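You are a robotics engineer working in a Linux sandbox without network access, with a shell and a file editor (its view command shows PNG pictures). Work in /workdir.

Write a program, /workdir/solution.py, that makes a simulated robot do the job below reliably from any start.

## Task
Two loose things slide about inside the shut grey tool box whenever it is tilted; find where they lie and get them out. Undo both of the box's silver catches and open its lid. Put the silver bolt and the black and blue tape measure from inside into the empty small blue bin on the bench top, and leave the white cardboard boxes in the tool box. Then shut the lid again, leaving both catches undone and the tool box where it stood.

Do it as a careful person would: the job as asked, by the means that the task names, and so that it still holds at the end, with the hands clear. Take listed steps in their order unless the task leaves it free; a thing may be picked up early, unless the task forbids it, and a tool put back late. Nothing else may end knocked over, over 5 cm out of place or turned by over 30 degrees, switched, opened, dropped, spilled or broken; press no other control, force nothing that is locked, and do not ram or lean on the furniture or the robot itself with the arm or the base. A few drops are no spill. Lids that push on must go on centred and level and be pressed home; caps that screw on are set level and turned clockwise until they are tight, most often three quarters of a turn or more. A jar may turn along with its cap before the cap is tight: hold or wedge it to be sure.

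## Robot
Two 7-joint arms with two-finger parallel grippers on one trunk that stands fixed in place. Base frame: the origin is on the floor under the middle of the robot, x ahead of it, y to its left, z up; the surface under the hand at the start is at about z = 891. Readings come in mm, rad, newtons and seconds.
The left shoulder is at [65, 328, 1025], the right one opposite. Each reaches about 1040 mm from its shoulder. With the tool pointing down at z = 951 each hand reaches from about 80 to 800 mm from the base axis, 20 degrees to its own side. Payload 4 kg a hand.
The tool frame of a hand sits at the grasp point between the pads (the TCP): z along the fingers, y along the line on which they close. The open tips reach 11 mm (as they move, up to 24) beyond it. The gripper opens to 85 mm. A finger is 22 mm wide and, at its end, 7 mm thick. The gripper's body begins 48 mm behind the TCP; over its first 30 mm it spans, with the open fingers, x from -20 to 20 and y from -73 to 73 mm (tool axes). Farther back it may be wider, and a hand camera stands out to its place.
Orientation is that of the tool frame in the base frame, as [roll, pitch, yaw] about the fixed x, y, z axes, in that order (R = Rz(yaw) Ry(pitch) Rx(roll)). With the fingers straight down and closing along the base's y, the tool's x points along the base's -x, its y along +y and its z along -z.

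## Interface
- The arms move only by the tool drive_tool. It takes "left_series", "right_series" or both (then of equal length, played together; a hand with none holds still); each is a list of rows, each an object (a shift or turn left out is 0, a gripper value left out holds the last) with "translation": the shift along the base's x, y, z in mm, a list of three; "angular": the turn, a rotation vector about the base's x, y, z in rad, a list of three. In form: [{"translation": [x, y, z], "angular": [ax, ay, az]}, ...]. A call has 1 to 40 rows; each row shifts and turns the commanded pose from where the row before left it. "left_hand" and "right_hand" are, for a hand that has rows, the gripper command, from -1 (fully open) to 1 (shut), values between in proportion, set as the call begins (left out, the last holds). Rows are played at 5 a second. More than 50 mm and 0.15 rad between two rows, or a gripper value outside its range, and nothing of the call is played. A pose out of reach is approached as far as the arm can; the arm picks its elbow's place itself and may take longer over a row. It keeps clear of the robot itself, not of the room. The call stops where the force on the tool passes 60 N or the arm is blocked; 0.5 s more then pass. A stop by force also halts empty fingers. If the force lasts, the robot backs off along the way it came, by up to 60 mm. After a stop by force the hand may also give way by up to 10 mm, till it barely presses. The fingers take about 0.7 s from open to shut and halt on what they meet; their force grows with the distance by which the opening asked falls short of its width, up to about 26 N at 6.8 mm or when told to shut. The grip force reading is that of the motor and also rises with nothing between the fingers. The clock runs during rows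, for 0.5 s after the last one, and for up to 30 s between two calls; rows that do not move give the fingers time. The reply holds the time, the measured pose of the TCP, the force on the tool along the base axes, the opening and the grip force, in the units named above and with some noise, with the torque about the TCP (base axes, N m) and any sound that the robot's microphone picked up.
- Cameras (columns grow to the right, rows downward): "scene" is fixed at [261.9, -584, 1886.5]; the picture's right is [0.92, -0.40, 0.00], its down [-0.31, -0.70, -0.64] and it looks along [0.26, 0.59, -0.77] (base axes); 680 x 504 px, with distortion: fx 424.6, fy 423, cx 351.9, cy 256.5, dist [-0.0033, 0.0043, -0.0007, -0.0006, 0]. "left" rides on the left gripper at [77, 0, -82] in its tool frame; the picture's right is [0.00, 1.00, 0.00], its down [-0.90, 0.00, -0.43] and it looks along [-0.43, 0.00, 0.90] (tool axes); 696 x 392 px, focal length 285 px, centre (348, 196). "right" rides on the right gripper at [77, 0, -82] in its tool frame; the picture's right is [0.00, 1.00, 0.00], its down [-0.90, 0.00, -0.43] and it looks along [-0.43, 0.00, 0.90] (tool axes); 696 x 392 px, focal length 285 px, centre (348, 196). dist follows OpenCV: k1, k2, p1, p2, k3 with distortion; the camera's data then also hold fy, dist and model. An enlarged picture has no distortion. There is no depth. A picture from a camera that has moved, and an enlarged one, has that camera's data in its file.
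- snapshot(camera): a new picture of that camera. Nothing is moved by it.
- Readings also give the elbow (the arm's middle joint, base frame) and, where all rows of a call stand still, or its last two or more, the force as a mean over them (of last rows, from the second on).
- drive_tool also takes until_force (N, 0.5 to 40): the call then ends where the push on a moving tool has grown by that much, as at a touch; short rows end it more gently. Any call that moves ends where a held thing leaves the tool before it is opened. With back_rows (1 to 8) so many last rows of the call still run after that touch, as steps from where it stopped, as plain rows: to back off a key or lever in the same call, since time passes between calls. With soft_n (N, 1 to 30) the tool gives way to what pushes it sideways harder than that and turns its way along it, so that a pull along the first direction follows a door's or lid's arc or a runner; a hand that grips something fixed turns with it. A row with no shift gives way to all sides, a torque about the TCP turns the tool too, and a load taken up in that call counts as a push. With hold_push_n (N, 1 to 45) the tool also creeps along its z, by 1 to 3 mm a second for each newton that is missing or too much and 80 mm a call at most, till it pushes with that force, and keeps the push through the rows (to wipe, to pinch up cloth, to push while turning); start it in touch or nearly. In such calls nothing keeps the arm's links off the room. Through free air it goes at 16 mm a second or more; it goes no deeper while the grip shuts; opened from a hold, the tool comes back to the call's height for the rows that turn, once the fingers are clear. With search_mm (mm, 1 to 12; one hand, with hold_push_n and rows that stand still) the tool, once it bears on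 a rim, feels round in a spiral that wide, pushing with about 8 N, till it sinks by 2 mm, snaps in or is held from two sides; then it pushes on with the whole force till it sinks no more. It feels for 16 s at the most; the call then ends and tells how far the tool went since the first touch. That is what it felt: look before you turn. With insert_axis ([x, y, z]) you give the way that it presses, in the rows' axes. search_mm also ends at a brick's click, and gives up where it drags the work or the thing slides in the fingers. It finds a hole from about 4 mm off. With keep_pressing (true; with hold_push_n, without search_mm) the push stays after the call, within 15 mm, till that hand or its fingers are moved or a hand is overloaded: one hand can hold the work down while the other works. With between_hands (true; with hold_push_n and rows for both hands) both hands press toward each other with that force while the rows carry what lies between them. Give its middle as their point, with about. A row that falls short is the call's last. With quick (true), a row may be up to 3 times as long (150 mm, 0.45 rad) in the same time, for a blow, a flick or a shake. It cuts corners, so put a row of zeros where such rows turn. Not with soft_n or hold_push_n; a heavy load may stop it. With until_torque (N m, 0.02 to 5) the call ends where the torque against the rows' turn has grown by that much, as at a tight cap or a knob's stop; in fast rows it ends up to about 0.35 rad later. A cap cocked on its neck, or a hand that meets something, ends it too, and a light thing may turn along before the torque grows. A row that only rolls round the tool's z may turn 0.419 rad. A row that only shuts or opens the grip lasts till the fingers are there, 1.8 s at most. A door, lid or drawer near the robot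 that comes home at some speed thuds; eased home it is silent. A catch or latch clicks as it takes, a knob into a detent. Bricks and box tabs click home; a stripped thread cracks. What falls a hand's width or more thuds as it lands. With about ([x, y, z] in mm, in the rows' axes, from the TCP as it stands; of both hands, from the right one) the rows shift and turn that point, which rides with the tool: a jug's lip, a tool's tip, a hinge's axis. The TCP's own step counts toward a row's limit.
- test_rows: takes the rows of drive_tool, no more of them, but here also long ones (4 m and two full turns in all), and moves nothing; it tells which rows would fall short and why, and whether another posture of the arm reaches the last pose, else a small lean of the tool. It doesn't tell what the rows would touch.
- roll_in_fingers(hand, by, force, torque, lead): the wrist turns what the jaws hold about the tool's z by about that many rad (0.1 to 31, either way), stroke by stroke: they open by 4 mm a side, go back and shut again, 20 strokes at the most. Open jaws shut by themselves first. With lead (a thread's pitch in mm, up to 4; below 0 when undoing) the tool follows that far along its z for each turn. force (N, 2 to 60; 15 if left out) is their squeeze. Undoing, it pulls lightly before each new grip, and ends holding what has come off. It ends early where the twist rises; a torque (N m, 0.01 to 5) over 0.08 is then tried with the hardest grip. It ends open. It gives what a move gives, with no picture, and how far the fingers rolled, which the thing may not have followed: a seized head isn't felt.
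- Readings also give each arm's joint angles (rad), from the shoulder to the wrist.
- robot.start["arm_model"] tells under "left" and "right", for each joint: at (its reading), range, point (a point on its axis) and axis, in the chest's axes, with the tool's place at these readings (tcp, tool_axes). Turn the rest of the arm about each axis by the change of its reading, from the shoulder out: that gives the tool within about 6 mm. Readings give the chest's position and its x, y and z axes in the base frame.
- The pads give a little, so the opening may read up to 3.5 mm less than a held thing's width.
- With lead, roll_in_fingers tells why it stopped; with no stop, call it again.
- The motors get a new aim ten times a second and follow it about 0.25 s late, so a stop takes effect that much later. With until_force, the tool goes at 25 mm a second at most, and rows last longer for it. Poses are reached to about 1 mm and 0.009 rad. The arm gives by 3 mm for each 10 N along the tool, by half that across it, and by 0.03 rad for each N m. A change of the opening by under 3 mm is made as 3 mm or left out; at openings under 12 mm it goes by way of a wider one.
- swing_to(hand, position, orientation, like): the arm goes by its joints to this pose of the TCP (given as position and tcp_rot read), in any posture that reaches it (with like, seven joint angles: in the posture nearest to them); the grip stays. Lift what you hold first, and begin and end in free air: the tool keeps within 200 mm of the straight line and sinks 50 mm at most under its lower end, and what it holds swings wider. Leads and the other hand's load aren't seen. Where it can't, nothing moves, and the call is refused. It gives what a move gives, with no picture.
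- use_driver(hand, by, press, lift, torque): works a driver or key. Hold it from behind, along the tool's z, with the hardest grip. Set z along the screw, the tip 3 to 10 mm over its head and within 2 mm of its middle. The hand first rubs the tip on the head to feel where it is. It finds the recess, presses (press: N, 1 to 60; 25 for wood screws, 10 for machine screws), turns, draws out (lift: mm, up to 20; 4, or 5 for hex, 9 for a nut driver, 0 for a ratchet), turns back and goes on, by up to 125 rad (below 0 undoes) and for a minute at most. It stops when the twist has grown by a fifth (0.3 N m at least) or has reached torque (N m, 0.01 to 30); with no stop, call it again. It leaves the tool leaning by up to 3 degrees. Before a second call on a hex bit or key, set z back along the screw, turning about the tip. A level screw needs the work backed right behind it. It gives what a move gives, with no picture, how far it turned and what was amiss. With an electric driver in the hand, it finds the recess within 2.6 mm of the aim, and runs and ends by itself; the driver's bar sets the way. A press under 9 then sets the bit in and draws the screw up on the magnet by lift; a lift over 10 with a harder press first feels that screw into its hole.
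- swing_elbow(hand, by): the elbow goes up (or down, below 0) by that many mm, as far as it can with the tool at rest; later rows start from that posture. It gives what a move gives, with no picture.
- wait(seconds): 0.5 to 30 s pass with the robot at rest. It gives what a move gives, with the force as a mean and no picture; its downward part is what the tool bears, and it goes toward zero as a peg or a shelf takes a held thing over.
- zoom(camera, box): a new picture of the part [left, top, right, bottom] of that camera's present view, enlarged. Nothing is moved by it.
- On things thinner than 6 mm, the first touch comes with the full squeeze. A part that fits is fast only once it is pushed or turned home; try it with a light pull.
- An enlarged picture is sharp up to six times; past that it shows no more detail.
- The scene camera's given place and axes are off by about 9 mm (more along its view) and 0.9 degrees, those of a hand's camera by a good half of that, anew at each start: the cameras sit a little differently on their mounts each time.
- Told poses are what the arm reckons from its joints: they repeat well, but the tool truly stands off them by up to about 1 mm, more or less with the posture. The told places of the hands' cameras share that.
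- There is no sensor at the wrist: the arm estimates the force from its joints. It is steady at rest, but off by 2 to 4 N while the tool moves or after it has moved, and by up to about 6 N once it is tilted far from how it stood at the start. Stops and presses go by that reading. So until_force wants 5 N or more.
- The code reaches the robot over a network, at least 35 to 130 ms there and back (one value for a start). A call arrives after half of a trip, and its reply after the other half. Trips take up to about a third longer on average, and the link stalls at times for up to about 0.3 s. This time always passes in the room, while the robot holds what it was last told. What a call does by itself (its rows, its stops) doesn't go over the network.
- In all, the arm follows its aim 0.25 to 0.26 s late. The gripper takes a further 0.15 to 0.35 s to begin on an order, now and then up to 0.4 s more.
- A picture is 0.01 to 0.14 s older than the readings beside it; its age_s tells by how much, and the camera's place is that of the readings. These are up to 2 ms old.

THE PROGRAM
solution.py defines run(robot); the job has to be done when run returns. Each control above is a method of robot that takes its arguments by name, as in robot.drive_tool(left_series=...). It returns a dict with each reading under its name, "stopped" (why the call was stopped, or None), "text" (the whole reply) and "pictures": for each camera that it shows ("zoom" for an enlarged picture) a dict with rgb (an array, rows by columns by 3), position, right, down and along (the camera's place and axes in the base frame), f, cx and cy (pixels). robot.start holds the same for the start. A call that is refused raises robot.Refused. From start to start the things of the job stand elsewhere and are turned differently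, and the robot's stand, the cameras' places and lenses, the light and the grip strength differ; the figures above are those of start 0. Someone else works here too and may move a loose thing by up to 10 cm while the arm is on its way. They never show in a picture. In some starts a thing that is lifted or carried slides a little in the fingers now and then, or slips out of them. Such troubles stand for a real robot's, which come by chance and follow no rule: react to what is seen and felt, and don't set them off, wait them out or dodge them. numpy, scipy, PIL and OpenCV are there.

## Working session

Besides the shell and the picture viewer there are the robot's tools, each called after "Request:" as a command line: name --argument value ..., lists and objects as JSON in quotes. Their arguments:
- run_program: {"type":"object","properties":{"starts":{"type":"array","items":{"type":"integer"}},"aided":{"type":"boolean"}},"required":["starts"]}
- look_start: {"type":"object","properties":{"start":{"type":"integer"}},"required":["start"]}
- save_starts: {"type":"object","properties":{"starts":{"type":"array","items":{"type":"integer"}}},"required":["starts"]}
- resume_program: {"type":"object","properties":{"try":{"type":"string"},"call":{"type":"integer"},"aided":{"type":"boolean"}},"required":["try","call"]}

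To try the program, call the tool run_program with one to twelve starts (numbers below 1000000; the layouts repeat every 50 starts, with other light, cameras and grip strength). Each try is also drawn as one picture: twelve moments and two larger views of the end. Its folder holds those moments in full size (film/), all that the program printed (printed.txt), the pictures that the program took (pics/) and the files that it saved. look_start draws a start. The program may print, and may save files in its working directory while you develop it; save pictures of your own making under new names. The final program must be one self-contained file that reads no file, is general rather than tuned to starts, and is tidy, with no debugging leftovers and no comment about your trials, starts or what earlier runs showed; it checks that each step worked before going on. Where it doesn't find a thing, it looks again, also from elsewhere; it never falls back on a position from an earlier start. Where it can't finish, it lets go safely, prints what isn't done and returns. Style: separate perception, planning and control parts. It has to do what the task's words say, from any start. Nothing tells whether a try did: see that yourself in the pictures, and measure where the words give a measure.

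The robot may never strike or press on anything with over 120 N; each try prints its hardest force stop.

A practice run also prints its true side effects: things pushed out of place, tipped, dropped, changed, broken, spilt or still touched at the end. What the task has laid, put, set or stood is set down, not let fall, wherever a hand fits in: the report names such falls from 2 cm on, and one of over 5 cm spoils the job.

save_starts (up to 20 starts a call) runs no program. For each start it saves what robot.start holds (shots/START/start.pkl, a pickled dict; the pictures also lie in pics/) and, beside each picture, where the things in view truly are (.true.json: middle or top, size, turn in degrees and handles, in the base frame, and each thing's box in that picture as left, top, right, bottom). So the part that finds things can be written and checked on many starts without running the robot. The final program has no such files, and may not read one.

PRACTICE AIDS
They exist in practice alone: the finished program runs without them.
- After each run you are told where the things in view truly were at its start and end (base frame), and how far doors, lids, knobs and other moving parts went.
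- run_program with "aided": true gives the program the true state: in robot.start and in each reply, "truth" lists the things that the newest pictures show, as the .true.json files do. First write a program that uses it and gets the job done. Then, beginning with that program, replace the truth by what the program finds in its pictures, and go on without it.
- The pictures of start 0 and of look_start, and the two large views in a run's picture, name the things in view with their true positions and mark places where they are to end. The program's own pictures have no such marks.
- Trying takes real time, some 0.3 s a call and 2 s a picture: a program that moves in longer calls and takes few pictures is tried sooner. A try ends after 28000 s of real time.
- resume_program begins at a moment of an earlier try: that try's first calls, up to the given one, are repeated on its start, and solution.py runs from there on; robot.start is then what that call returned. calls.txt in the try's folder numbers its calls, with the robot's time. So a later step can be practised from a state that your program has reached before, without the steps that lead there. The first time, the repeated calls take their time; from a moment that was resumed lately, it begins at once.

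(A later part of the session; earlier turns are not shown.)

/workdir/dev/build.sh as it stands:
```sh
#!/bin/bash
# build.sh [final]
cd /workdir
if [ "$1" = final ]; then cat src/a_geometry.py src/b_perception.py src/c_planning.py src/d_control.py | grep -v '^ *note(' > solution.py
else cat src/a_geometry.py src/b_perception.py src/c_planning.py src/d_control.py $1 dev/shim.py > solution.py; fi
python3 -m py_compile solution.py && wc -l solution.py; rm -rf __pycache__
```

```bash
cd /workdir && cat src/c_planning.py
```

```text
# ======================================================================================
# Planning
# ======================================================================================

class Reach:
    """What one arm reaches with its elbow up, and with which joint angles (rad)."""

    STRETCH, FOLD = 0.975, 270.0
    WRIST_BEND = (0.12, 1.96)
    WRIST_ROLL = 2.5
    ACROSS = 1.36                            # the turn toward the other arm that spares the mast

    def __init__(self, start, hand):
        model = start["arm_model"][hand]
        points = np.array(model["point"])
        self.shoulder = np.array([*points[0, :2], points[1, 2]]) + start["chest position"]
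        self.upper_arm = np.linalg.norm(points[3] - points[1])
        self.forearm = np.linalg.norm(points[5] - points[3])
        self.tool = np.linalg.norm(model["tcp"] - points[5])
        self.sense = -np.sign(model["axis"][0][2])
        self.side = np.sign(self.shoulder[1])

    def stretch(self, pose):
        """The distance from the shoulder to the wrist, as a share of the straight arm."""
        wrist = apply(pose, (0, 0, -self.tool))
        return np.linalg.norm(wrist - self.shoulder) / (self.upper_arm + self.forearm)

    def posture(self, pose):
        a, b = self.upper_arm, self.forearm
        wrist = apply(pose, (0, 0, -self.tool)) - self.shoulder
        span = np.clip(np.linalg.norm(wrist), a - b + 1, a + b - 1)
        azimuth = np.arctan2(wrist[1], wrist[0])
        shoulder = np.arccos(unit(wrist)[2]) - np.arccos((a * a + span * span - b * b) / (2 * a * span))
        elbow = np.arccos((span * span - a * a - b * b) / (2 * a * b))
        rest = (spin(Z * azimuth) @ spin(Y * (shoulder + elbow)))[:3, :3].T @ pose[:3, :3]
        return np.array([-self.sense * azimuth, shoulder, 0.0, elbow,
                         self.sense * np.arctan2(rest[1, 2], rest[0, 2]),
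                         np.arccos(np.clip(rest[2, 2], -1, 1)),
                         self.sense * np.arctan2(-rest[2, 1], rest[2, 0])])

    def strained(self, pose):
        return self.stretch(pose) > self.STRETCH or self.posture(pose)[5] > self.WRIST_BEND[1]

    def reaches(self, pose):
        if not self.FOLD / (self.upper_arm + self.forearm) < self.stretch(pose) <= self.STRETCH:
            return False
        joints = self.posture(pose)
        return (self.WRIST_BEND[0] < joints[5] <= self.WRIST_BEND[1]
                and np.abs(joints[[0, 4, 6]]).max() < self.WRIST_ROLL
                and self.side * self.sense * joints[0] < self.ACROSS)

    def eased(self, pose, pivot=None):
        """The pose, leant about the pivot toward the shoulder just as far as the arm needs."""
        if not self.strained(pose):
            return pose
        pivot = place_of(pose) if pivot is None else pivot
        outward = unit(pivot - self.shoulder)
        axis = unit(np.cross(pose[:3, 2], outward))
        low, high = 0.0, np.degrees(np.arccos(pose[:3, 2] @ outward))
        for _ in range(9):
            middle = (low + high) / 2
            if self.strained(about(pivot, turn(axis, middle)) @ pose):
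                low = middle
            else:
                high = middle
        return about(pivot, turn(axis, high)) @ pose

    def heading_to(self, point):
        return np.degrees(np.arctan2(*(point - self.shoulder)[1::-1]))

    def span_to(self, point):
        return np.linalg.norm((point - self.shoulder)[:2])

    def perch(self, heading):
        """A pose high above the bench and close to the shoulder, from which the camera looks down."""
        return shift(*self.shoulder) @ turn(Z, heading) @ shift(320, 0, 330) @ pointing(0, 31)

    def lookout(self, heading):
        """A pose above the perch, from which the camera sees the far part of the bench."""
        return shift(*self.shoulder) @ turn(Z, heading) @ shift(400, 0, 500) @ pointing(0, 58)

    def parking(self):
        """The perch that leaves most room to the other arm."""
        return self.perch(65 * self.side)

    def viewpoint(self, target, distance, heading, pitch):
        """A pose in which the camera sees the target, above the finger tips in its picture."""
        sight = apply(turn(Y, -14), (0, 0, distance))
        pose = shift(*target) @ pointing(heading, pitch) @ shift(*-(CAMERA_PLACE + sight))
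        return self.eased(pose, target)


def clearances(spheres, poses, obstacles):
    """The least distance between each obstacle and the spheres, carried through the poses."""
    centres, radii = spheres
    points = np.stack([apply(pose, centres) for pose in poses])
    return np.array([(block.distance(points) - radii).min() for block in obstacles])


def keeps_clear(spheres, path, obstacles, margin):
    """Whether the path keeps the margin from each obstacle, or as much of it as its ends do."""
    wanted = np.minimum(margin, clearances(spheres, [path[0], path[-1]], obstacles) - 3.0)
    return np.all(clearances(spheres, path, obstacles) > wanted)


def lowest(spheres, pose):
    centres, radii = spheres
    return (apply(pose, centres)[:, 2] - radii).min()


def laden(gap, grasp):
    """The spheres of a hand, together with those of what it holds in the grasp, if there is one."""
    centres, radii = hand_spheres(gap)
    if grasp is None:
        return centres, radii
    more_centres, more_radii = grasp.load.spheres()
    return np.r_[centres, more_centres], np.r_[radii, more_radii]


def backed_off(pose, by=45.0):
    return pose @ shift(z=-by)


def raised(spheres, pose, lift=0.0):
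    """The pose, raised till the spheres pass over the small bin with that much more to spare."""
    return shift(z=max(0.0, BENCH_TOP + Bin.HEIGHT + 22 + lift - lowest(spheres, pose))) @ pose


def crossing(reach, start, end, bend):
    """The way between two high poses, bent to its left by so much. The camera of the hand passes
    by the far side, since the wrist cannot turn it through the near side."""
    middle = subdivide([start, end], np.inf, apart(start, end)[1] / 1.9 + 1e-3)[0]
    middle[:3, 3] = (place_of(start) + place_of(end)) / 2
    rolls = [(heading_of(pose) - reach.heading_to(place_of(pose)) + 180) % 360 - 180
             for pose in (start, middle, end)]
    if abs(rolls[1] - (rolls[0] + rolls[2]) / 2) > 90:
        heading = reach.heading_to(place_of(middle)) + (rolls[0] + rolls[2]) / 2
        middle = shift(*place_of(middle)) @ pointing(heading, 15)
    poses = [start] + subdivide([start, middle, end], 30, 6)
    left = unit(np.cross(Z, place_of(end) - place_of(start) + 1e-6))
    return [reach.eased(shift(*left * bend * np.sin(phase)) @ pose)
            for pose, phase in zip(poses, np.linspace(0, np.pi, len(poses)))]


def plan_route(reach, start, goal, spheres, obstacles):
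    """A clear path within reach: straight up, across and straight down. Or None. From under
    something, the hand first backs out."""
    for back in (0, 40, 80, 140):
        outset = backed_off(start, back)
        rise = subdivide([start, outset, raised(spheres, outset)], 30, 6)
        if keeps_clear(spheres, [start] + [reach.eased(pose) for pose in rise], obstacles, 7.0):
            break
    for lift, bend in itertools.product((0, 60, 130, 210), (0, 45, -45, 110, -110, 220, -220)):
        ends = [raised(spheres, pose, lift) for pose in (outset, goal)]
        up = subdivide([start] + [outset] * (back > 0) + [ends[0]], 30, 6)[:-1]
        across = crossing(reach, *ends, bend)
        down = subdivide([ends[1], goal], 30, 6)[:-1]
        path = [*map(reach.eased, up), *across, *map(reach.eased, down), goal]
        if (all(map(reach.reaches, path[1:])) and keeps_clear(spheres, across, obstacles, 18.0)
                and keeps_clear(spheres, [start] + path, obstacles, 7.0)):
            return path
    return None


def plan_way_out(reach, box, start, spheres, obstacles):
    """The route straight out over the front of the tool box, or None. Nothing is carried over
    the cardboard boxes, since it would be hard to get at if it fell among them."""
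    x = place_of(inverse(box.frame) @ start)[0]
    outside = shift(*-box.frame[:3, 0] * (x + box.DEPTH + 85)) @ start
    return plan_route(reach, start, reach.eased(raised(spheres, outside)), spheres, obstacles)


def in_plain_sight(place, obstacles):
    """A point near the place, from above which nothing that overhangs the place will hide it."""
    def room(offset):
        sight = np.linspace(place, place + offset + 280 * Z, 15)[4:]
        return min(25, *(block.distance(sight).min() for block in obstacles))

    return place + max([0 * X] + [apply(turn(Z, way), 70 * X) for way in range(0, 360, 30)], key=room)


def plan_view(reach, target, distance, heading, pitch, obstacles):
    """A free pose within reach that looks at the target much as asked. Or None."""
    spheres = hand_spheres(FULL_GAP)
    roll = (heading - reach.heading_to(target) + 180) % 360 - 180
    for unroll, farther, tilt in itertools.product((0, 0.3, 0.6, 1), (0, 50, 110), (0, -12, 12, -24)):
        pose = reach.viewpoint(target, distance + farther, heading - unroll * roll, pitch + tilt)
        if (reach.reaches(pose) and abs(reach.posture(pose)[6]) < 2.1
                and clearances(spheres, [pose], obstacles).min() > 20):
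            return pose
    return None


def pinch_pose(box, point, width, pitch, outward=0.0):
    """The pose in which the ends of the pads hold a part on the front of the box by its sides."""
    tool = pointing(heading_of(box.frame), pitch)
    return shift(*point) @ tool @ shift(-outward, 0, 6.0 - tip_length(width))


def plan_catch(reach, box, side, start):
    """The arc of a hand that pinches a catch above its keeper and folds it down. Or None."""
    angles = np.linspace(start, box.CATCH_OPEN, 17)
    for pitch in (24, 16, 32, 8):
        arc = [pinch_pose(box, apply(box.catch_frame(side, angle), box.CATCH_GRIP),
                          box.CATCH_WIDTH, pitch + angle / 12, outward=5.0) for angle in angles]
        if reaches_arc(reach, arc):
            return arc
    return None


def plan_lid(reach, box, end):
    """The arc of a hand that pinches the tab of the lid, which turns between the pads. Or None."""
    angles = np.linspace(box.lid_angle, end, int(abs(end - box.lid_angle) / 3) + 2)
    for low, high in itertools.product((38, 30, 46), (38, 46, 54, 62)):
        arc = [pinch_pose(box, apply(box.lid_frame(angle), box.TAB_GRIP), box.TAB_WIDTH,
                          np.interp(angle, (0, box.LID_OPEN), (low, high))) for angle in angles]
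        if reaches_arc(reach, arc):
            return arc
    return None


def reaches_arc(reach, arc):
    return all(map(reach.reaches, [backed_off(arc[0])] + arc + [backed_off(arc[-1])]))


@dataclass
class Hold:
    """Where the pads take a thing: turned from its axis, and off its middle along that axis."""
    askew: float
    offset: float
    width: float                             # between the pads, once they have shut
    tips: tuple                              # least and greatest height of the tips over the ground
    cost: float


@dataclass
class Grasp:
    """A way to take a thing: the pose, the one to come from, and the gap to come in with."""
    name: str
    pose: np.ndarray
    above: np.ndarray
    opening: float
    width: float
    load: Block                              # the thing in the tool frame, once it is held
    cost: float


def holds_for(name, thing):
    """Ways to hold the thing, best first. The bolt is light, and turns into line when the pads
    shut on it askew."""
    length, width, height = 2 * thing.half
    if name == TAPE:
        tips = max(3.0, height / 2 - 16), height / 2 - 4
        return [Hold(0, 0, width, tips, 0), Hold(90, 0, length, tips, 25)]
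    holds = [Hold(askew, offset, BOLT_SHANK, (1.5, 4.6), abs(askew) / 2 + abs(offset) / 2)
             for askew in range(-60, 61, 20) for offset in (0, -9, 9)]
    return sorted(holds, key=lambda hold: hold.cost) + [Hold(90, 0, length, (1.5, 4.6), 35)]


def grasps_for(reach, name, thing, hold, obstacles):
    """The grasps with that hold which the arm reaches and which leave room for the hand."""
    ground = place_of(thing.pose)[2] - thing.half[2]
    spot = shift(*apply(thing.pose, (hold.offset, 0, 0))[:2], ground + hold.tips[0] + 5)
    swing = hold.askew if hold.askew < 90 else 0
    lined_up = about(place_of(spot), turn(Z, swing)) @ thing.pose
    shut, tip = hand_spheres(hold.width), tip_length(hold.width)
    for spare, flip in itertools.product((32, 16), (0, 180)):
        opening = min(FULL_GAP, hold.width + spare + 0.6 * abs(swing))
        wide = hand_spheres(opening)
        for pitch, lean in itertools.product(range(-40, 51, 10), range(-20, 21, 10)):
            tool = pointing(heading_of(thing.pose) + hold.askew + flip, pitch, lean)
            pose = spot @ tool @ shift(np.clip(0.3 * pitch, -6, 6), 0, -tip)
            sink = min(lowest(shut, pose), lowest(wide, pose)) - ground - hold.tips[0]
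            pose = pose @ shift(z=sink / -pose[2, 2])
            corners = apply(pose, [(x, 0, tip) for x in (-PAD_HALF_WIDTH, PAD_HALF_WIDTH)])
            if corners[:, 2].min() > ground + hold.tips[1] or not reach.reaches(pose):
                continue
            above = reach.eased(backed_off(pose, 75))
            room = clearances(wide, [pose, backed_off(pose, 35), above], obstacles).min()
            if room > 2:
                cost = (hold.cost + abs(pitch) / 5 + abs(lean) + (32 - spare) / 2
                        + 2 * max(0, 10 - room) + 2 * abs(reach.posture(pose)[6]))
                load = Block(inverse(pose) @ lined_up, thing.half)
                yield Grasp(name, pose, above, opening, hold.width, load, cost)


def plan_grasps(reach, world, name):
    """The best grasps of the thing with that arm."""
    thing, obstacles, grasps = world.things[name], world.obstacles(but=name), []
    for hold in holds_for(name, thing):
        if sum(grasp.cost < hold.cost + 15 for grasp in grasps) < 4:
            grasps += [grasp for grasp in grasps_for(reach, name, thing, hold, obstacles)
                       if world.is_untried(grasp.pose)]
    return sorted(grasps, key=lambda grasp: grasp.cost)[:8]


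def plan_lift(reach, grasp, obstacles):
    """Where to lift a thing to: straight up or back along the tool, whichever leaves more room."""
    def room(pose):
        way = subdivide([grasp.pose, pose], 15, 5)
        return min(20, clearances(laden(grasp.width, grasp), way, obstacles).min())

    poses = subdivide([grasp.above, reach.eased(shift(z=70) @ grasp.pose)], 15, 5)
    return max([grasp.above, *filter(reach.reaches, poses)], key=room)


def release_gap(grasp):
    return min(FULL_GAP, grasp.width + 16)


def way_down(reach, pose):
    """From above the rim of the bin to just past the pose, so that what is held is sure to bear."""
    return [reach.eased(shift(z=lift) @ pose) for lift in (168, 135, 105, 75, 45, 15, -3)]


def plan_set_down(reach, grasp, spots, obstacles):
    """The best pose in which to set the held thing down on one of the spots, or None; and its cost."""
    spheres = laden(release_gap(grasp), grasp)
    best, best_cost = None, np.inf
    for tip, (spot, spot_cost) in itertools.product((0, -8, 8, -16, 16, -24, 24), spots):
        rest = spot @ inverse(grasp.load.pose)
        pose = about(place_of(spot), turn(rest[:3, 1], tip)) @ rest
        pose = shift(z=place_of(spot)[2] - lowest(spheres, pose)) @ pose
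        cost = spot_cost + abs(tip) + 100 * max(0, reach.stretch(pose) - 0.92)
        if cost >= best_cost or not reach.reaches(pose):
            continue
        room = clearances(spheres, [pose], obstacles).min()
        cost += 2 * max(0, 16 - room) + 2 * reach.posture(pose)[6] ** 2
        if room > 7 and cost < best_cost:
            way = way_down(reach, pose)
            if all(map(reach.reaches, way)) and clearances(spheres, way, obstacles).min() > 7:
                best, best_cost = pose, cost
    return best, best_cost


def spots_in(small_bin):
    """Places on the floor of the bin, with costs that keep the middle free for as long as possible."""
    return [(small_bin.frame @ planar(0, y, heading + askew, small_bin.FLOOR),
             abs(abs(y) - 45) / 10 + abs(askew) / 10)
            for y in (-45, 45, -60, 60, -30, 30, -15, 15, 0, -75, 75)
            for heading in (90, -90) for askew in (0, -20, 20, 90)]


def spots_between(world):
    """The roomiest places on the bench between the tool box and the bin, with costs. There a
    thing can change hands."""
    corners = np.concatenate([block.corners() for block in world.box.walls() + world.bin.blocks()])
    between = cv2.convexHull(np.float32(corners[:, :2]))
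    grid = apply(world.box.frame, list(itertools.product(range(-400, 0, 20), range(-500, 500, 20), [40])))
    points = np.array([point for point in grid if world.ground(point) == BENCH_TOP])
    room = np.min([block.distance(points) for block in world.fixtures()]
                  + [[15 + cv2.pointPolygonTest(between, point[:2], True) for point in points]], axis=0)
    return [(planar(*points[i, :2], heading_of(world.box.frame) + heading, BENCH_TOP), 30 - room[i] / 4)
            for i in np.argsort(-room)[:10] for heading in range(0, 360, 45)]


def places_to_search(world, last):
    """Where to look for a thing: at its last place, then all over the work place, near ones first."""
    places = [apply(world.box.frame, (x, y, 0)) for x, y in (
        (0, 0), (-65, -130), (-65, 130), (60, -130), (60, 130),
        (-200, -190), (-200, 0), (-200, 190), (-60, -290), (110, -290), (0, 290))]
    places += [apply(world.bin.frame, (x, y, 0)) for x, y in (
        (0, -50), (0, 50), (0, -240), (0, 240), *itertools.product((-160, 160), (-110, 110)))]
    places = [place for place in places if world.box.off_limits().distance(place) > 0]
    return [last] + sorted(places, key=lambda place: np.linalg.norm(place - last))


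@dataclass
class Transfer:
    """An arm takes a thing to the bin, or to a spot on the bench from where it can be taken on."""
    reach: Reach
    grasp: Grasp
    to_bin: bool

    @property
    def pose(self):
        return self.grasp.pose


def plan_transfer(reaches, world, name):
    """The best transfer of the thing by one of the arms, rather by the first. Or None."""
    obstacles = world.obstacles(but=name)
    grasps = [(grasp.cost + 8 * rank, grasp, reach) for rank, reach in enumerate(reaches)
              for grasp in plan_grasps(reach, world, name)]
    grasps.sort(key=lambda option: option[0])
    best, best_cost = None, np.inf
    stopover = 45 if world.box.holds(place_of(world.things[name].pose)) else 500
    for to_bin, spots, detour in ((True, spots_in(world.bin), 0), (False, spots_between(world), stopover)):
        for grasp_cost, grasp, reach in grasps:
            if grasp_cost + detour >= best_cost:
                break
            goal, goal_cost = plan_set_down(reach, grasp, spots, obstacles)
            cost = grasp_cost + goal_cost + detour
            if cost < best_cost and apart(goal, grasp.pose)[0] > 30:
                lifted = plan_lift(reach, grasp, obstacles)
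                if plan_route(reach, lifted, goal, laden(grasp.width, grasp), obstacles):
                    best, best_cost = Transfer(reach, grasp, to_bin), cost
    return best


@dataclass
class Drag:
    """Shut fingers press on a thing that lies in a tight place, and slide it into the open."""
    reach: Reach
    pose: np.ndarray
    slide: np.ndarray

    def path(self):
        end = shift(*self.slide) @ self.pose
        return [self.reach.eased(backed_off(self.pose, 75)), self.pose, end,
                self.reach.eased(backed_off(end, 75))]


def slides_for(thing, obstacles):
    """The level shifts that the thing is free to make, by how much room they leave around it."""
    def merit(slide):
        column = place_of(thing.pose) + slide + np.outer((0, 50, 100), Z)
        room = min(70, *(block.distance(column).min() for block in obstacles))
        return room - np.linalg.norm(slide) / 12

    def is_free(slide):
        way = [shift(*slide * part) for part in np.linspace(0, 1, 25)]
        return np.all(clearances(thing.spheres(), way, obstacles) > least)

    least = np.minimum(0, clearances(thing.spheres(), [shift()], obstacles)) - 2
    slides = [apply(turn(Z, way), length * X) for length in (50, 90, 130) for way in range(0, 360, 10)]
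    return sorted(filter(is_free, slides), key=merit, reverse=True)


def touches_for(thing, heading):
    """The poses in which shut fingers touch the top of the thing, the most upright ones first."""
    reach = np.minimum(19, thing.half - 9.5) * (X + Y)
    offsets = sorted({tuple(reach * way) for way in (0 * X, X, -X, Y, -Y)}, key=np.linalg.norm)
    tilts = sorted(itertools.product(range(-40, 41, 10), repeat=2), key=lambda tilt: np.abs(tilt).sum())
    for tilt, offset, roll in itertools.product(tilts, offsets, sorted(range(-180, 180, 30), key=abs)):
        top = apply(thing.pose, thing.half * Z + offset)
        yield shift(*top) @ pointing(heading + roll, *tilt) @ shift(z=-tip_length(0))


def plan_drag(reaches, world, name):
    """A drag of the thing by one of the arms, rather by the first. Or None."""
    def is_possible(drag):
        if not drag.reach.reaches(drag.pose) or clearances(hand, [drag.pose], obstacles).min() < 2:
            return False
        path = drag.path()
        return (all(map(drag.reach.reaches, path))
                and clearances(hand, path[:1] + subdivide(path, 15, 5), obstacles).min() > 2
                and all(plan_route(drag.reach, drag.reach.perch(0), end, hand, obstacles)
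                        for end in (path[0], path[-1])))

    thing, obstacles, hand = world.things[name], world.obstacles(but=name), hand_spheres(0)
    touches = (Drag(reach, pose, 0 * X) for pose in touches_for(thing, heading_of(world.box.frame))
               if world.is_untried(pose) for reach in reaches)
    touches = list(itertools.islice(filter(is_possible, touches), 12))
    slides = slides_for(thing, obstacles + [world.box.off_limits()])[:40]
    return next(filter(is_possible, (replace(touch, slide=slide) for slide in slides
                                     for touch in touches)), None)
```

```bash
cd /workdir && head -c 29000 src/d_control.py
```

```text
# ======================================================================================
# Control: the arms
# ======================================================================================

class Trouble(Exception):
    """A step did not work."""


class Impasse(Trouble):
    """A step cannot work as things stand."""


def needed(plan, reason):
    if plan is None:
        raise Trouble(reason)
    return plan


class Arm:
    """One arm with its gripper and camera. It keeps the commanded pose, from which rows count."""

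    def __init__(self, robot, hand):
        self.robot, self.hand = robot, hand
        self._read(robot.start)
        self.aim = self.pose
        self.reach = Reach(robot.start, hand)
        self.camera = Camera(robot.start["pictures"][hand], self.pose)
        self.grasp = None

    def _read(self, reply):
        self.pose = shift(*reply[f"{self.hand}_position"])
        self.pose[:3, :3] = Rotation.from_euler("xyz", reply[f"{self.hand}_tcp_rot"]).as_matrix()
        self.gap = reply[f"{self.hand}_finger_gap"]

    def _rows(self, path):
        steps = map(step_between, [self.aim] + path, path)
        return [{"translation": move.tolist(), "angular": rotation.tolist()}
                for move, rotation in steps]

    def _drive(self, path, **options):
        reply = self.robot.drive_tool(**{f"{self.hand}_series": self._rows(path) + [{}]}, **options)
        self._read(reply)
        goal = path[-1] if path else self.aim
        distance, angle = apart(self.pose, goal)
        arrived = not reply["stopped"] and distance < 7 and angle < 3
        self.aim = goal if arrived else self.pose
        return arrived

    def follow(self, path, step=32.0, **options):
        """Moves through the poses; tells whether the tool got to the last one."""
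        path = subdivide([self.aim] + path, step, 7.0)
        for first in range(0, len(path), 39):
            arrived = self._drive(path[first:first + 39], **options)
            if self.grasp and not self.holds(self.grasp):
                raise Trouble(f"the {self.grasp.name} slipped out of the fingers")
            if not arrived:
                return False
        return True

    def is_at(self, pose):
        return is_near(self.aim, pose, 6, 2)

    def can_follow(self, path):
        rows = self._rows(path[::-(len(path) // 40 + 1)][::-1])
        reply = self.robot.test_rows(**{f"{self.hand}_series": rows})
        return f"{self.hand} hand would fall short" not in reply

    def swing(self, pose):
        """Goes to the pose by the joints, into the posture with the elbow up, if it can."""
        angles = Rotation.from_matrix(pose[:3, :3]).as_euler("xyz")
        with suppress(self.robot.Refused):
            self._read(self.robot.swing_to(hand=self.hand, position=place_of(pose).tolist(),
                                           orientation=angles.tolist(),
                                           like=self.reach.posture(pose).tolist()))
            self.aim = self.pose

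    def set_gap(self, gap):
        self._drive([], **{f"{self.hand}_hand": float(np.clip(1 - 2 * gap / FULL_GAP, -1, 1))})

    def holds(self, grasp):
        return 0.6 * grasp.width < self.gap < grasp.width + 12

    def picture(self):
        return self.robot.snapshot(camera=self.hand)["pictures"][self.hand]

    def look(self):
        load = [self.grasp.load.corners()] if self.grasp else []
        return View(self.picture(), self.camera, hand_hulls(self.gap) + load)


# ======================================================================================
# Control: the job
# ======================================================================================

@dataclass
class Step:
    """A step of the job: how to see whether it is done, how to do it, how often to try, and
    whether it can wait till after the next step if it does not work."""
    name: str
    is_done: Callable
    act: Callable
    tries: int = 4
    can_wait: bool = False


class Job:
    TOUCH = 8.0                              # newtons at which a guarded move ends

    def __init__(self, robot):
        self.robot = robot
        self.arms = [Arm(robot, hand) for hand in ("left", "right")]
        self.main = self.active = self.arms[0]
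        self.world = World()
        self.box_at_first = None
        self.leads = {side: itertools.cycle((0, 4, -4, 15, 28)) for side in ToolBox.CATCH_SIDES}

    def steps(self):
        catches = [Step(f"undo the {side} catch", partial(self.is_undone, side),
                        partial(self.undo_catch, side), tries=6) for side in ToolBox.CATCH_SIDES]
        things = [Step(f"put the {name} into the bin", partial(self.is_in_bin, name),
                       partial(self.move, name), tries=14, can_wait=name == BOLT)
                  for name in (BOLT, TAPE)]
        return [Step("find the tool box and the bin", lambda: self.box_at_first, self.survey, tries=2),
                *catches,
                Step("open the lid", self.is_open, partial(self.swing_lid, ToolBox.LID_OPEN)),
                *things,
                Step("shut the lid", self.is_shut, partial(self.swing_lid, 0.0)),
                *[replace(step, name=f"see that the {side} catch is still undone")
                  for side, step in zip(ToolBox.CATCH_SIDES, catches)]]

    def carry_out(self, step):
        """Acts until a fresh look shows that the step is done."""
        reason = "it did not take effect"
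        for tries_left in range(step.tries, -1, -1):
            try:
                if step.is_done():
                    return
                if tries_left:
                    step.act()
            except (Trouble, self.robot.Refused) as trouble:
                print(f"While trying to {step.name}: {trouble}.")
                self.let_go()
                if isinstance(trouble, Impasse) and str(trouble) == reason:
                    break
                reason = str(trouble)
        raise Trouble(reason)

    # Getting about

    def route(self, arm, goal):
        obstacles = self.world.obstacles(but=arm.grasp and arm.grasp.name)
        return needed(plan_route(arm.reach, arm.aim, goal, laden(arm.gap, arm.grasp), obstacles),
                      f"there is no clear way for the {arm.hand} hand")

    def unwind(self, arm, perch):
        """Takes the hand up to a perch, where the arm has room to get into its usual posture."""
        arm.follow(self.route(arm, perch))
        if arm.pose[2, 3] > perch[2, 3] - 50:
            arm.swing(perch)
        if not arm.is_at(perch):
            raise Trouble(f"the {arm.hand} hand did not get up and out of the way")

    def travel(self, arm, goal, then=()):
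        """Takes the hand to the goal, in a posture from which it can go on as given."""
        if arm.is_at(goal):
            return
        path = self.route(arm, goal)
        if not arm.can_follow(path + list(then)):
            self.unwind(arm, arm.reach.perch(0))
            path = self.route(arm, goal)
        if not arm.follow(path):
            raise Trouble(f"the {arm.hand} hand did not get to where it was sent")

    def activate(self, arm):
        """Parks the other arm, so that this one has the bench to itself."""
        for other in self.arms:
            if other is not arm and not other.is_at(other.reach.parking()):
                self.unwind(other, other.reach.parking())
        self.active = arm

    def withdraw(self):
        self.let_go()
        self.travel(self.active, self.active.reach.perch(0))

    # Looking

    def watcher(self, place):
        """The arm to look at a place with: the one at work, unless the place is far from it."""
        return min(self.arms, key=lambda arm: max(800, arm.reach.span_to(place)) - (arm is self.active))

    def look_at(self, arm, target, distance, heading, pitch):
        self.activate(arm)
        pose = plan_view(arm.reach, target, distance, heading, pitch, self.world.obstacles())
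        self.travel(arm, needed(pose, f"the {arm.hand} hand has no room to look from"))
        return arm.look()

    def survey(self):
        """Finds the tool box and the bins from high up, and how the cameras sit on the hands."""
        world = self.world
        pictures = {arm: [arm.picture()] for arm in self.arms}
        for arm in self.arms:
            arm.follow([shift(z=max(0.0, BENCH_TOP + 380 - arm.aim[2, 3])) @ arm.aim])
        for heading in (0, 40, -30):
            for arm in self.arms[::1 if heading >= 0 else -1]:
                for pose in (arm.reach.lookout(heading), arm.reach.perch(heading)):
                    arm.swing(pose)
                    pictures[arm].append(arm.picture())
            if not all([calibrate(arm.camera, pictures[arm], arm.gap) for arm in self.arms]):
                continue
            views = [View(picture, arm.camera, hand_hulls(arm.gap))
                     for arm in self.arms for picture in pictures[arm][1:]]
            world.box, world.bin, world.crate = (survey_for(kind, views) for kind in (ToolBox, Bin, Crate))
            if world.box and world.bin and world.crate:
                break
        needed(world.box and world.bin, "the pictures do not show both of them")
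        self.main = min(self.arms, key=lambda arm: arm.reach.span_to(place_of(world.box.frame)))
        views.append(self.inspect_box())
        for arm in self.arms:
            own = [view for view in views if view.camera is arm.camera]
            fit(world.box if arm is self.main else world.bin, own, NARROW, tuned=arm.camera)
        self.box_at_first = world.box

    def inspect_box(self):
        """Finds the tool box and its lid anew, from the front; returns the view that showed it."""
        box = self.world.box
        target, pitch = ((-90, 0, 130), 38) if box.lid_angle < 60 else ((25, 0, 110), 26)
        for distance, askew in ((310, 0), (440, 0), (400, -30), (400, 30)):
            view = self.look_at(self.main, apply(box.frame, target), distance,
                                heading_of(box.frame) + askew, pitch)
            found = track(box, view, lid_play=1.0, roaming=True) or track_lid(box, view)
            if found and apart(found.frame, box.frame)[0] < 30:
                self.world.move_vessel("box", found)
                return view
            box = found or box
        raise Trouble("the pictures do not show the tool box")

    def inspect_bin(self, arm):
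        """Finds the small bin anew, from above."""
        frame = self.world.bin.frame
        heading = heading_of(frame) + np.copysign(90, frame[:3, 1] @ arm.aim[:3, 0])
        target = apply(frame, (0, 0, Bin.HEIGHT)) + apply(turn(Z, heading), (45, 0, 0))
        for distance, pitch in ((310, 22), (450, 22), (420, 40)):
            view = self.look_at(arm, target, distance, heading, pitch)
            found = track(self.world.bin, view, roaming=True)
            if found:
                return self.world.move_vessel("bin", found)
        raise Trouble("the pictures do not show the bin")

    def take_stock(self):
        """Looks at what lies in the open tool box."""
        world, view = self.world, self.inspect_box()
        world.cartons = find_cartons(view, world.box)
        world.things = {name: thing for name, thing in world.things.items()
                        if not world.box.holds(place_of(thing.pose))}
        for name in (TAPE, BOLT):
            if name not in world.things:
                self.notice(name, view, world.box.floor())

    def notice(self, name, view, area):
        thing = find_thing(view, self.world, name, area)
        if thing:
            self.world.things[name] = thing
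        return thing

    def look_for(self, name, arm, place, heading):
        target = in_plain_sight(place, self.world.fixtures())
        view = self.look_at(arm, target, 280, heading, 14)
        return self.notice(name, view, self.world.area_around(place, 115))

    def find(self, name):
        """Looks for a thing where it was last, then wherever else it can have got to."""
        world = self.world
        last = place_of(world.things[name].pose if name in world.things else world.box.frame)
        if world.box.holds(last):
            self.take_stock()
            if name in world.things:
                return world.things[name]
        for place in places_to_search(world, last):
            arm = self.watcher(place)
            with suppress(Trouble):
                if self.look_for(name, arm, place, heading_of(arm.aim)):
                    return world.things[name]
        raise Impasse(f"the pictures do not show the {name}")

    def is_undone(self, side):
        view = self.inspect_box()
        self.world.catches[side] = catch_angle(self.world.box, side, view)
        return self.world.catches[side] >= 40

    def is_open(self):
        self.inspect_box()
        return self.world.box.lid_angle > 92

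    def is_shut(self):
        self.inspect_box()
        return self.world.box.lid_angle < 1.0

    def is_in_bin(self, name):
        return self.world.bin.holds(place_of(self.find(name).pose))

    # Working the catches and the lid

    def swing_part(self, plan, width, locate, eased=0):
        """Pinches a part of the box by its sides, leads it along its arc, and lets it go. So many
        poses at both ends of the arc are taken slowly, and end at a resistance."""
        arm, opening = self.main, min(FULL_GAP, width + 22)
        arc = needed(plan(self.world.box), "it is out of reach")
        arm.set_gap(opening)
        self.travel(arm, backed_off(arc[0]), arc)
        self.world.box = needed(locate(self.world.box, arm.look()), "the tool box is not where it was")
        arc = needed(plan(self.world.box), "it is out of reach")
        if apart(backed_off(arc[0]), arm.aim)[0] > 25:
            raise Trouble("the tool box is not where it was")
        try:
            if not arm.follow([backed_off(arc[0]), arc[0]], until_force=self.TOUCH + 2):
                raise Trouble("the fingers met something on their way in")
            arm.set_gap(width - 4.5)
            if abs(arm.gap - width) > 2.4:
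                raise Trouble(f"the fingers shut to {arm.gap:.0f} mm instead of {width:.0f}")
            if not (arm.follow(arc[1:1 + eased], until_force=20)
                    and arm.follow(arc[1 + eased:len(arc) - eased])):
                raise Trouble("the hand did not get to the end of the arc")
            arm.follow(arc[len(arc) - eased:], step=2.0, until_force=12)
        finally:
            arm.set_gap(opening)
            arm.follow([backed_off(arm.aim)])

    def undo_catch(self, side):
        """After a pinch that failed, the fingers try farther along the arc, or less far."""
        start = self.world.catches[side] + next(self.leads[side])
        self.swing_part(lambda box: plan_catch(self.main.reach, box, side, start),
                        ToolBox.CATCH_WIDTH, track)

    def swing_lid(self, end):
        world, arm = self.world, self.main
        try:
            self.swing_part(lambda box: plan_lid(arm.reach, box, end), ToolBox.TAB_WIDTH,
                            track if world.box.lid_angle < ToolBox.AJAR else track_lid, eased=2)
            world.box = replace(world.box, lid_angle=end)
        finally:
            if arm.pose[2, 3] > BENCH_TOP + ToolBox.TOP + 45:
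                world.box = track_lid(world.box, arm.look()) or world.box

    # Moving the loose things

    def move(self, name):
        """Takes a thing a stage nearer to the bin, after a close look by the arm that is to do it."""
        world, looked = self.world, []
        while True:
            arms = {arm.reach: arm for arm in sorted(self.arms, key=lambda arm: arm is not self.active)}
            plan = plan_transfer(arms, world, name) or plan_drag(arms, world, name)
            place = place_of(world.things[name].pose)
            arm = arms[plan.reach] if plan else self.watcher(place)
            if arm in looked:
                break
            heading = heading_of(plan.pose if plan else arm.aim)
            needed(self.look_for(name, arm, place, heading), f"the {name} is not where it was")
            looked.append(arm)
        if plan is None:
            raise Impasse(f"no hand can get at the {name}")
        self.activate(arm)
        if isinstance(plan, Drag):
            return self.drag(arm, plan)
        self.pick_up(arm, plan.grasp)
        self.set_down(arm, plan.to_bin)
        if plan.to_bin:
            self.inspect_bin(self.watcher(place_of(arm.pose)))

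    def drag(self, arm, drag):
        above, *rest = drag.path()
        self.world.misses.append(drag.pose)
        arm.set_gap(0)
        self.travel(arm, above, rest)
        arm.follow([backed_off(drag.pose, -10)], until_force=self.TOUCH - 2)
        if apart(arm.pose, drag.pose)[0] < 15:
            arm.follow([arm.aim] * 4 + [shift(*drag.slide) @ arm.aim], step=8.0, hold_push_n=self.TOUCH)
        arm.follow([arm.reach.eased(backed_off(arm.aim, 75))])

    def pick_up(self, arm, grasp):
        world, name = self.world, grasp.name
        thing, place = world.things[name], place_of(world.things[name].pose)
        arm.set_gap(grasp.opening)
        self.travel(arm, grasp.above, [grasp.pose])
        if not lies_like(find_thing(arm.look(), world, name, world.area_around(place, 60)), thing):
            if not lies_like(self.look_for(name, arm, place, heading_of(grasp.pose)), thing):
                raise Trouble(f"the {name} is not where it was")
            self.travel(arm, grasp.above, [grasp.pose])
        arm.follow([grasp.pose], until_force=self.TOUCH)
        arrived = apart(arm.pose, grasp.pose)[0] < 5
        if arrived:
            arm.set_gap(0)
        if not (arrived and arm.holds(grasp)):
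            world.misses.append(grasp.pose)
            arm.set_gap(grasp.opening)
            arm.follow([grasp.above])
            raise Trouble(f"the fingers did not get hold of the {name}" if arrived else
                          f"the hand met something on its way to the {name}")
        arm.grasp, obstacles = grasp, world.obstacles(but=name)
        path = [plan_lift(arm.reach, grasp, obstacles)]
        if world.box.holds(place):
            path += plan_way_out(arm.reach, world.box, path[0], laden(arm.gap, grasp), obstacles) or []
        arm.follow(path)

    def hover(self, arm, to_bin):
        """Carries the held thing over a free spot in the bin, or else on the bench; returns the
        way down to it."""
        world, name = self.world, arm.grasp.name
        for spots in [spots_in(world.bin)] * to_bin + [spots_between(world)]:
            goal, _ = plan_set_down(arm.reach, arm.grasp, spots, world.obstacles(but=name))
            if goal is not None:
                way = way_down(arm.reach, goal)
                self.travel(arm, way[0], way[1:])
                return way
        raise Trouble(f"there is no room to set the {name} down")

    def set_down(self, arm, to_bin):
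        """Lowers the held thing onto the floor of the bin, or else onto the bench, and frees it."""
        for attempt in range(3):
            way = self.hover(arm, to_bin)
            if to_bin:
                found = attempt == 0 and track(self.world.bin, arm.look(), least=0.75)
                if found:
                    self.world.move_vessel("bin", found)
                else:
                    self.inspect_bin(arm)
                way = self.hover(arm, to_bin)
            arm.follow(way[1:], until_force=self.TOUCH)
            if apart(arm.pose, way[-1])[0] < 15 + 8 * attempt:
                return self.release(arm)
            arm.follow([way[0]])
        raise Trouble(f"the {arm.grasp.name} met something on its way down")

    def release(self, arm):
        """Opens the fingers; the thing is taken to lie under them until it has been seen again."""
        grasp, arm.grasp = arm.grasp, None
        arm.set_gap(release_gap(grasp))
        held = arm.pose @ grasp.load.pose
        height = self.world.ground(place_of(held)) + grasp.load.half[2]
        lying = planar(*place_of(held)[:2], heading_of(held), height)
        self.world.things[grasp.name] = Block(lying, grasp.load.half)

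    def let_go(self):
        """Frees the working hand of what it may hold, without letting it fall."""
        arm = self.active
        with suppress(Trouble):
            if arm.grasp and arm.holds(arm.grasp):
                self.set_down(arm, to_bin=False)
        with suppress(Trouble):
            if arm.grasp and arm.holds(arm.grasp):
                arm.follow([shift(z=BENCH_TOP - arm.aim[2, 3]) @ arm.aim], until_force=self.TOUCH)
        if arm.grasp:
            self.release(arm)


def run(robot):
    job = Job(robot)
    steps = job.steps()
    while steps:
        try:
            job.carry_out(steps[0])
            steps.pop(0)
        except (Trouble, robot.Refused) as trouble:
            if not steps[0].can_wait:
                print(f"Stopped: {trouble}. Not done: {'; '.join(step.name for step in steps)}.")
                break
            steps.insert(1, replace(steps.pop(0), can_wait=False))
    else:
        distance, angle = apart(job.box_at_first.frame, job.world.box.frame)
        print(f"All steps are done. The tool box stands {distance:.0f} mm and {angle:.0f} degrees "
              "from where it stood.")
    try:
        job.withdraw()
    except (Trouble, robot.Refused) as trouble:
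        print(f"Not done: draw the hand back ({trouble}).")
```

```bash
cd /workdir && dev/build.sh && cat dev/shim.py dev/x_drop.py dev/lg.sh && ls runs | tail -30
```

```text
1807 solution.py


# ---------------- development shim: logs calls and keeps pictures ----------------
import pickle as _pk, sys as _sys, time as _time
_LOG = [None]
def note(*a):
    if _LOG[0] is None: _LOG[0] = open('log.txt', 'w')
    print(*a, file=_LOG[0], flush=True)
class _Spy:
    def __init__(s, r):
        s.r = r; s.start = r.start; s.Refused = r.Refused; s.last = dict(r.start); s.n = 0; s.rec = []
        s.rec.append(('start', {}, r.start, ''))
    def __getattr__(s, name):
        def call(**k):
            f = _sys._getframe(1); st = []
            while f and f.f_code.co_name != 'run':
                if not f.f_code.co_name.startswith(('_', '<')): st.append(f.f_code.co_name)
                f = f.f_back
            where = '/'.join(st[::-1]); s.n += 1
            try: rep = getattr(s.r, name)(**k)
            except s.r.Refused as e:
                note(s.n, where, name, 'REFUSED', e); raise
            s.last.update({a: b for a, b in rep.items() if a not in ('pictures', 'truth')})
            h = k.get('hand') or ('left' if 'left_series' in k else 'right' if 'right_series' in k else None)
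            if name in ('snapshot', 'zoom'):
                s.rec.append((name, k, {**s.last, **rep, 'n': s.n}, where))
                note(s.n, where, k, [(t['name'][:9], t['centre'], t.get('yaw'), t.get('tilt')) for t in rep.get('truth', []) if t['name'] in ('bolt', 'tape measure', 'small storage bin')] or '')
            elif name == 'test_rows':
                if 'every row' not in rep['text']: note(s.n, where, rep['text'][:250])
            elif h:
                extra = [l for l in rep['text'].split('\n') if not l.startswith(('left_', 'right_', 'chest', 'clock')) and 'joints allow' not in l]
                note(s.n, where, h[0], 't', rep['clock'], rep[h + '_position'], 'F', rep[h + '_ft_force'], 'gap', rep[h + '_finger_gap'], rep[h + '_finger_force'], 'q', [round(q, 1) for q in rep[h + '_joint angles']], extra or '')
            return rep
        return call
_run = run
def run(robot):
    spy = _Spy(robot)
    try: _run(spy)
    finally: _pk.dump(spy.rec, open('rec.pkl', 'wb'))


# ---------------- development only: opens the fingers once per thing during the carry ----------------
_plain_drive = Arm._drive
_dropped = {}
def _dropping_drive(self, path, **options):
    import sys
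    f = sys._getframe(1); names = []
    while f: names.append(f.f_code.co_name); f = f.f_back
    if self.grasp and 'hover' in names and len(path) > 4 and _dropped.get(self.grasp.name, 0) < 1:
        _dropped[self.grasp.name] = _dropped.get(self.grasp.name, 0) + 1
        rng = np.random.default_rng(int(np.sum(self.robot.start['pictures']['left']['rgb'])) + len(_dropped))
        k = int(rng.integers(0, int(0.85 * len(path))))
        if k: _plain_drive(self, path[:k], **options)
        note('INJECT', self.grasp.name, k, len(path), place_of(self.pose).round())
        _plain_drive(self, [], **{self.hand + '_hand': 1 - 2 * (self.grasp.width + 8) / 85})
        _plain_drive(self, [], **{self.hand + '_hand': 1.0})
        return False
    return _plain_drive(self, path, **options)
Arm._drive = _dropping_drive
#!/bin/bash
# lg.sh run from to [width]
awk -v a=$2 -v b=$3 '$1+0>0{n=$1+0} n>=a && n<=b' $1/log.txt | sed "s/\([0-9]\)\.[0-9]\([],]\)/\1\2/g; s/ q \[[^]]*\]//; s/{'camera': //; s/; the commanded pose.*//; s/[']//g; s/carry_out.//; s/(small sto[^)]*),\?//; s/look_at.//; s/look.picture/PIC/;s/travel.follow/TRAVEL/" | cut -c1-${4:-170}
014_start3
014_start6
014_start70
015_start120
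015_start51
015_start56
015_start66
015_start79
015_start87
015_start89
015_start98
016_start112
016_start119
016_start142
016_start161
016_start20
016_start79
016_start87
016_start89
017_start20
018_start204
018_start207
018_start210
018_start211
018_start214
018_start215
018_start217
018_start218
018_start221
018_start223
```

Request:
run_program --starts '[304,312,320,329,327,337]' --aided true

```text
start 304: the program ran to its end; ended at 232 s after 128 calls; force stops 0; side effects: none; picture: runs/019_start304/film.png
truly, at the start (base frame, mm): left tool box catch middle [484.0, 310.0, 1009.0], turned to 0.0 degrees (shut 0.0, open 80.0); right tool box catch middle [484.0, 90.0, 1009.0], turned to 0.0 degrees (shut 0.0, open 80.0); tool box lid middle [598.0, 200.0, 1057.0], turned to -0.0 degrees (shut 0.0, open 105.0); small storage bin middle [423.0, -210.0, 966.0], turned -13.0 degrees; tool box middle [603.0, 200.0, 954.0], turned -90.0 degrees
truly, at the end (base frame, mm): left tool box catch middle [470.0, 311.0, 979.0], turned to 80.0 degrees (shut 0.0, open 80.0); right tool box catch middle [470.0, 91.0, 979.0], turned to 80.0 degrees (shut 0.0, open 80.0); tool box lid middle [598.0, 200.0, 1057.0], turned to -0.0 degrees (shut 0.0, open 105.0); small storage bin middle [423.0, -210.0, 966.0], turned -13.0 degrees; tape measure middle [415.0, -256.0, 928.0], turned -83.0 degrees
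truly, parts that move: left tool box catch turns from 0 (shut) to 80 (open) degrees: 0 at the start, 0 to 80 on the way, 80 at the end; right tool box catch turns from 0 (shut) to 80 (open) degrees: 0 at the start, 0 to 80 on the way, 80 at the end; tool box lid turns from 0 (shut) to 105 (open) degrees: -0 at the start, -0 to 105 on the way, -0 at the end
All steps are done. The tool box stands 1 mm and 0 degrees from where it stood.

start 312: the program ran to its end; ended at 309 s after 148 calls; force stops 0; side effects: none; picture: runs/019_start312/film.png
truly, at the start (base frame, mm): left tool box catch middle [434.0, 310.0, 1009.0], turned to 0.0 degrees (shut 0.0, open 80.0); right tool box catch middle [434.0, 90.0, 1009.0], turned to 0.0 degrees (shut 0.0, open 80.0); tool box lid middle [548.0, 200.0, 1057.0], turned to -0.0 degrees (shut 0.0, open 105.0); small storage bin middle [333.0, -380.0, 966.0], turned -175.0 degrees; tool box middle [553.0, 200.0, 954.0], turned -90.0 degrees
truly, at the end (base frame, mm): left tool box catch middle [418.0, 309.0, 979.0], turned to 80.0 degrees (shut 0.0, open 80.0); right tool box catch middle [418.0, 89.0, 979.0], turned to 80.0 degrees (shut 0.0, open 80.0); tool box lid middle [546.0, 199.0, 1057.0], turned to -0.0 degrees (shut 0.0, open 105.0); bolt middle [333.0, -352.0, 904.0], turned -86.0 degrees; small storage bin middle [334.0, -381.0, 966.0], turned -175.0 degrees; tape measure middle [339.0, -446.0, 928.0], turned -85.0 degrees
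truly, parts that move: left tool box catch turns from 0 (shut) to 80 (open) degrees: 0 at the start, 0 to 80 on the way, 80 at the end; right tool box catch turns from 0 (shut) to 80 (open) degrees: 0 at the start, 0 to 80 on the way, 80 at the end; tool box lid turns from 0 (shut) to 105 (open) degrees: -0 at the start, -0 to 105 on the way, -0 at the end
While trying to put the tape measure into the bin: the hand met something on its way to the tape measure.
All steps are done. The tool box stands 3 mm and 0 degrees from where it stood.

start 320: the program ran to its end; ended at 356 s after 173 calls; force stops 0; side effects: none; picture: runs/019_start320/film.png
truly, at the start (base frame, mm): left tool box catch middle [477.0, 208.0, 1009.0], turned to 0.0 degrees (shut 0.0, open 80.0); right tool box catch middle [632.0, 52.0, 1009.0], turned to 0.0 degrees (shut 0.0, open 80.0); tool box lid middle [635.0, 210.0, 1057.0], turned to -0.0 degrees (shut 0.0, open 105.0); small storage bin middle [789.0, -242.0, 966.0], turned -128.0 degrees; tool box middle [639.0, 215.0, 954.0], turned -45.0 degrees
truly, at the end (base frame, mm): left tool box catch middle [464.0, 199.0, 979.0], turned to 80.0 degrees (shut 0.0, open 80.0); right tool box catch middle [619.0, 42.0, 979.0], turned to 80.0 degrees (shut 0.0, open 80.0); tool box lid middle [633.0, 211.0, 1057.0], turned to -0.0 degrees (shut 0.0, open 105.0); bolt middle [766.0, -225.0, 904.0], turned -39.0 degrees; small storage bin middle [789.0, -242.0, 966.0], turned -128.0 degrees; tape measure middle [835.0, -281.0, 928.0], turned -38.0 degrees
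truly, parts that move: left tool box catch turns from 0 (shut) to 80 (open) degrees: 0 at the start, 0 to 80 on the way, 80 at the end; right tool box catch turns from 0 (shut) to 80 (open) degrees: 0 at the start, 0 to 80 on the way, 80 at the end; tool box lid turns from 0 (shut) to 105 (open) degrees: -0 at the start, -0 to 105 on the way, -0 at the end
All steps are done. The tool box stands 4 mm and 0 degrees from where it stood.

start 329: the program ran to its end; ended at 375 s after 172 calls; force stops 0; side effects: none; picture: runs/019_start329/film.png
truly, at the start (base frame, mm): left tool box catch middle [534.0, 310.0, 1009.0], turned to 0.0 degrees (shut 0.0, open 80.0); right tool box catch middle [534.0, 90.0, 1009.0], turned to 0.0 degrees (shut 0.0, open 80.0); tool box lid middle [648.0, 200.0, 1057.0], turned to -0.0 degrees (shut 0.0, open 105.0); small storage bin middle [474.0, -432.0, 966.0], turned -175.0 degrees; tool box middle [653.0, 200.0, 954.0], turned -90.0 degrees
truly, at the end (base frame, mm): left tool box catch middle [518.0, 312.0, 979.0], turned to 80.0 degrees (shut 0.0, open 80.0); right tool box catch middle [516.0, 92.0, 979.0], turned to 80.0 degrees (shut 0.0, open 80.0); tool box lid middle [645.0, 201.0, 1057.0], turned to -0.0 degrees (shut 0.0, open 105.0); bolt middle [470.0, -380.0, 904.0], turned 116.0 degrees; small storage bin middle [474.0, -432.0, 966.0], turned -175.0 degrees; tape measure middle [475.0, -474.0, 928.0], turned 115.0 degrees
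truly, parts that move: left tool box catch turns from 0 (shut) to 80 (open) degrees: 0 at the start, 0 to 80 on the way, 80 at the end; right tool box catch turns from 0 (shut) to 80 (open) degrees: 0 at the start, 0 to 80 on the way, 80 at the end; tool box lid turns from 0 (shut) to 105 (open) degrees: -0 at the start, -0 to 105 on the way, -0 at the end
While trying to put the bolt into the bin: the bolt is not where it was.
All steps are done. The tool box stands 3 mm and 0 degrees from where it stood.

start 327: the program ran to its end; ended at 257 s after 134 calls; force stops 0; side effects: none; picture: runs/019_start327/film.png
truly, at the start (base frame, mm): left tool box catch middle [123.0, 632.0, 1009.0], turned to 0.0 degrees (shut 0.0, open 80.0); right tool box catch middle [279.0, 477.0, 1009.0], turned to 0.0 degrees (shut 0.0, open 80.0); tool box lid middle [281.0, 635.0, 1057.0], turned to -0.0 degrees (shut 0.0, open 105.0); small storage bin middle [530.0, 126.0, 966.0], turned 37.0 degrees; tool box middle [285.0, 639.0, 954.0], turned -45.0 degrees
truly, at the end (base frame, mm): left tool box catch middle [112.0, 621.0, 979.0], turned to 80.0 degrees (shut 0.0, open 80.0); right tool box catch middle [268.0, 466.0, 979.0], turned to 80.0 degrees (shut 0.0, open 80.0); tool box lid middle [281.0, 634.0, 1057.0], turned to -0.0 degrees (shut 0.0, open 105.0); bolt middle [502.0, 165.0, 904.0], turned 125.0 degrees; small storage bin middle [530.0, 126.0, 966.0], turned 36.0 degrees; tape measure middle [551.0, 100.0, 928.0], turned 126.0 degrees
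truly, parts that move: left tool box catch turns from 0 (shut) to 80 (open) degrees: 0 at the start, 0 to 80 on the way, 80 at the end; right tool box catch turns from 0 (shut) to 80 (open) degrees: 0 at the start, 0 to 80 on the way, 80 at the end; tool box lid turns from 0 (shut) to 105 (open) degrees: -0 at the start, -0 to 105 on the way, -0 at the end
All steps are done. The tool box stands 1 mm and 0 degrees from where it stood.

start 337: the program ran to its end; ended at 283 s after 134 calls; force stops 0; side effects: none; picture: runs/019_start337/film.png
truly, at the start (base frame, mm): left tool box catch middle [434.0, 260.0, 1009.0], turned to 0.0 degrees (shut 0.0, open 80.0); right tool box catch middle [434.0, 40.0, 1009.0], turned to 0.0 degrees (shut 0.0, open 80.0); tool box lid middle [548.0, 150.0, 1057.0], turned to -0.0 degrees (shut 0.0, open 105.0); small storage bin middle [336.0, -434.0, 966.0], turned 171.0 degrees; tool box middle [553.0, 150.0, 954.0], turned -90.0 degrees
truly, at the end (base frame, mm): left tool box catch middle [420.0, 259.0, 979.0], turned to 80.0 degrees (shut 0.0, open 80.0); right tool box catch middle [420.0, 39.0, 979.0], turned to 80.0 degrees (shut 0.0, open 80.0); tool box lid middle [548.0, 149.0, 1057.0], turned to -0.0 degrees (shut 0.0, open 105.0); bolt middle [344.0, -386.0, 904.0], turned 100.0 degrees; small storage bin middle [336.0, -434.0, 966.0], turned 171.0 degrees; tape measure middle [330.0, -477.0, 928.0], turned 81.0 degrees
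truly, parts that move: left tool box catch turns from 0 (shut) to 80 (open) degrees: 0 at the start, 0 to 80 on the way, 80 at the end; right tool box catch turns from 0 (shut) to 80 (open) degrees: 0 at the start, 0 to 80 on the way, 80 at the end; tool box lid turns from 0 (shut) to 105 (open) degrees: -0 at the start, -0 to 105 on the way, -0 at the end
All steps are done. The tool box stands 2 mm and 0 degrees from where it stood.
```

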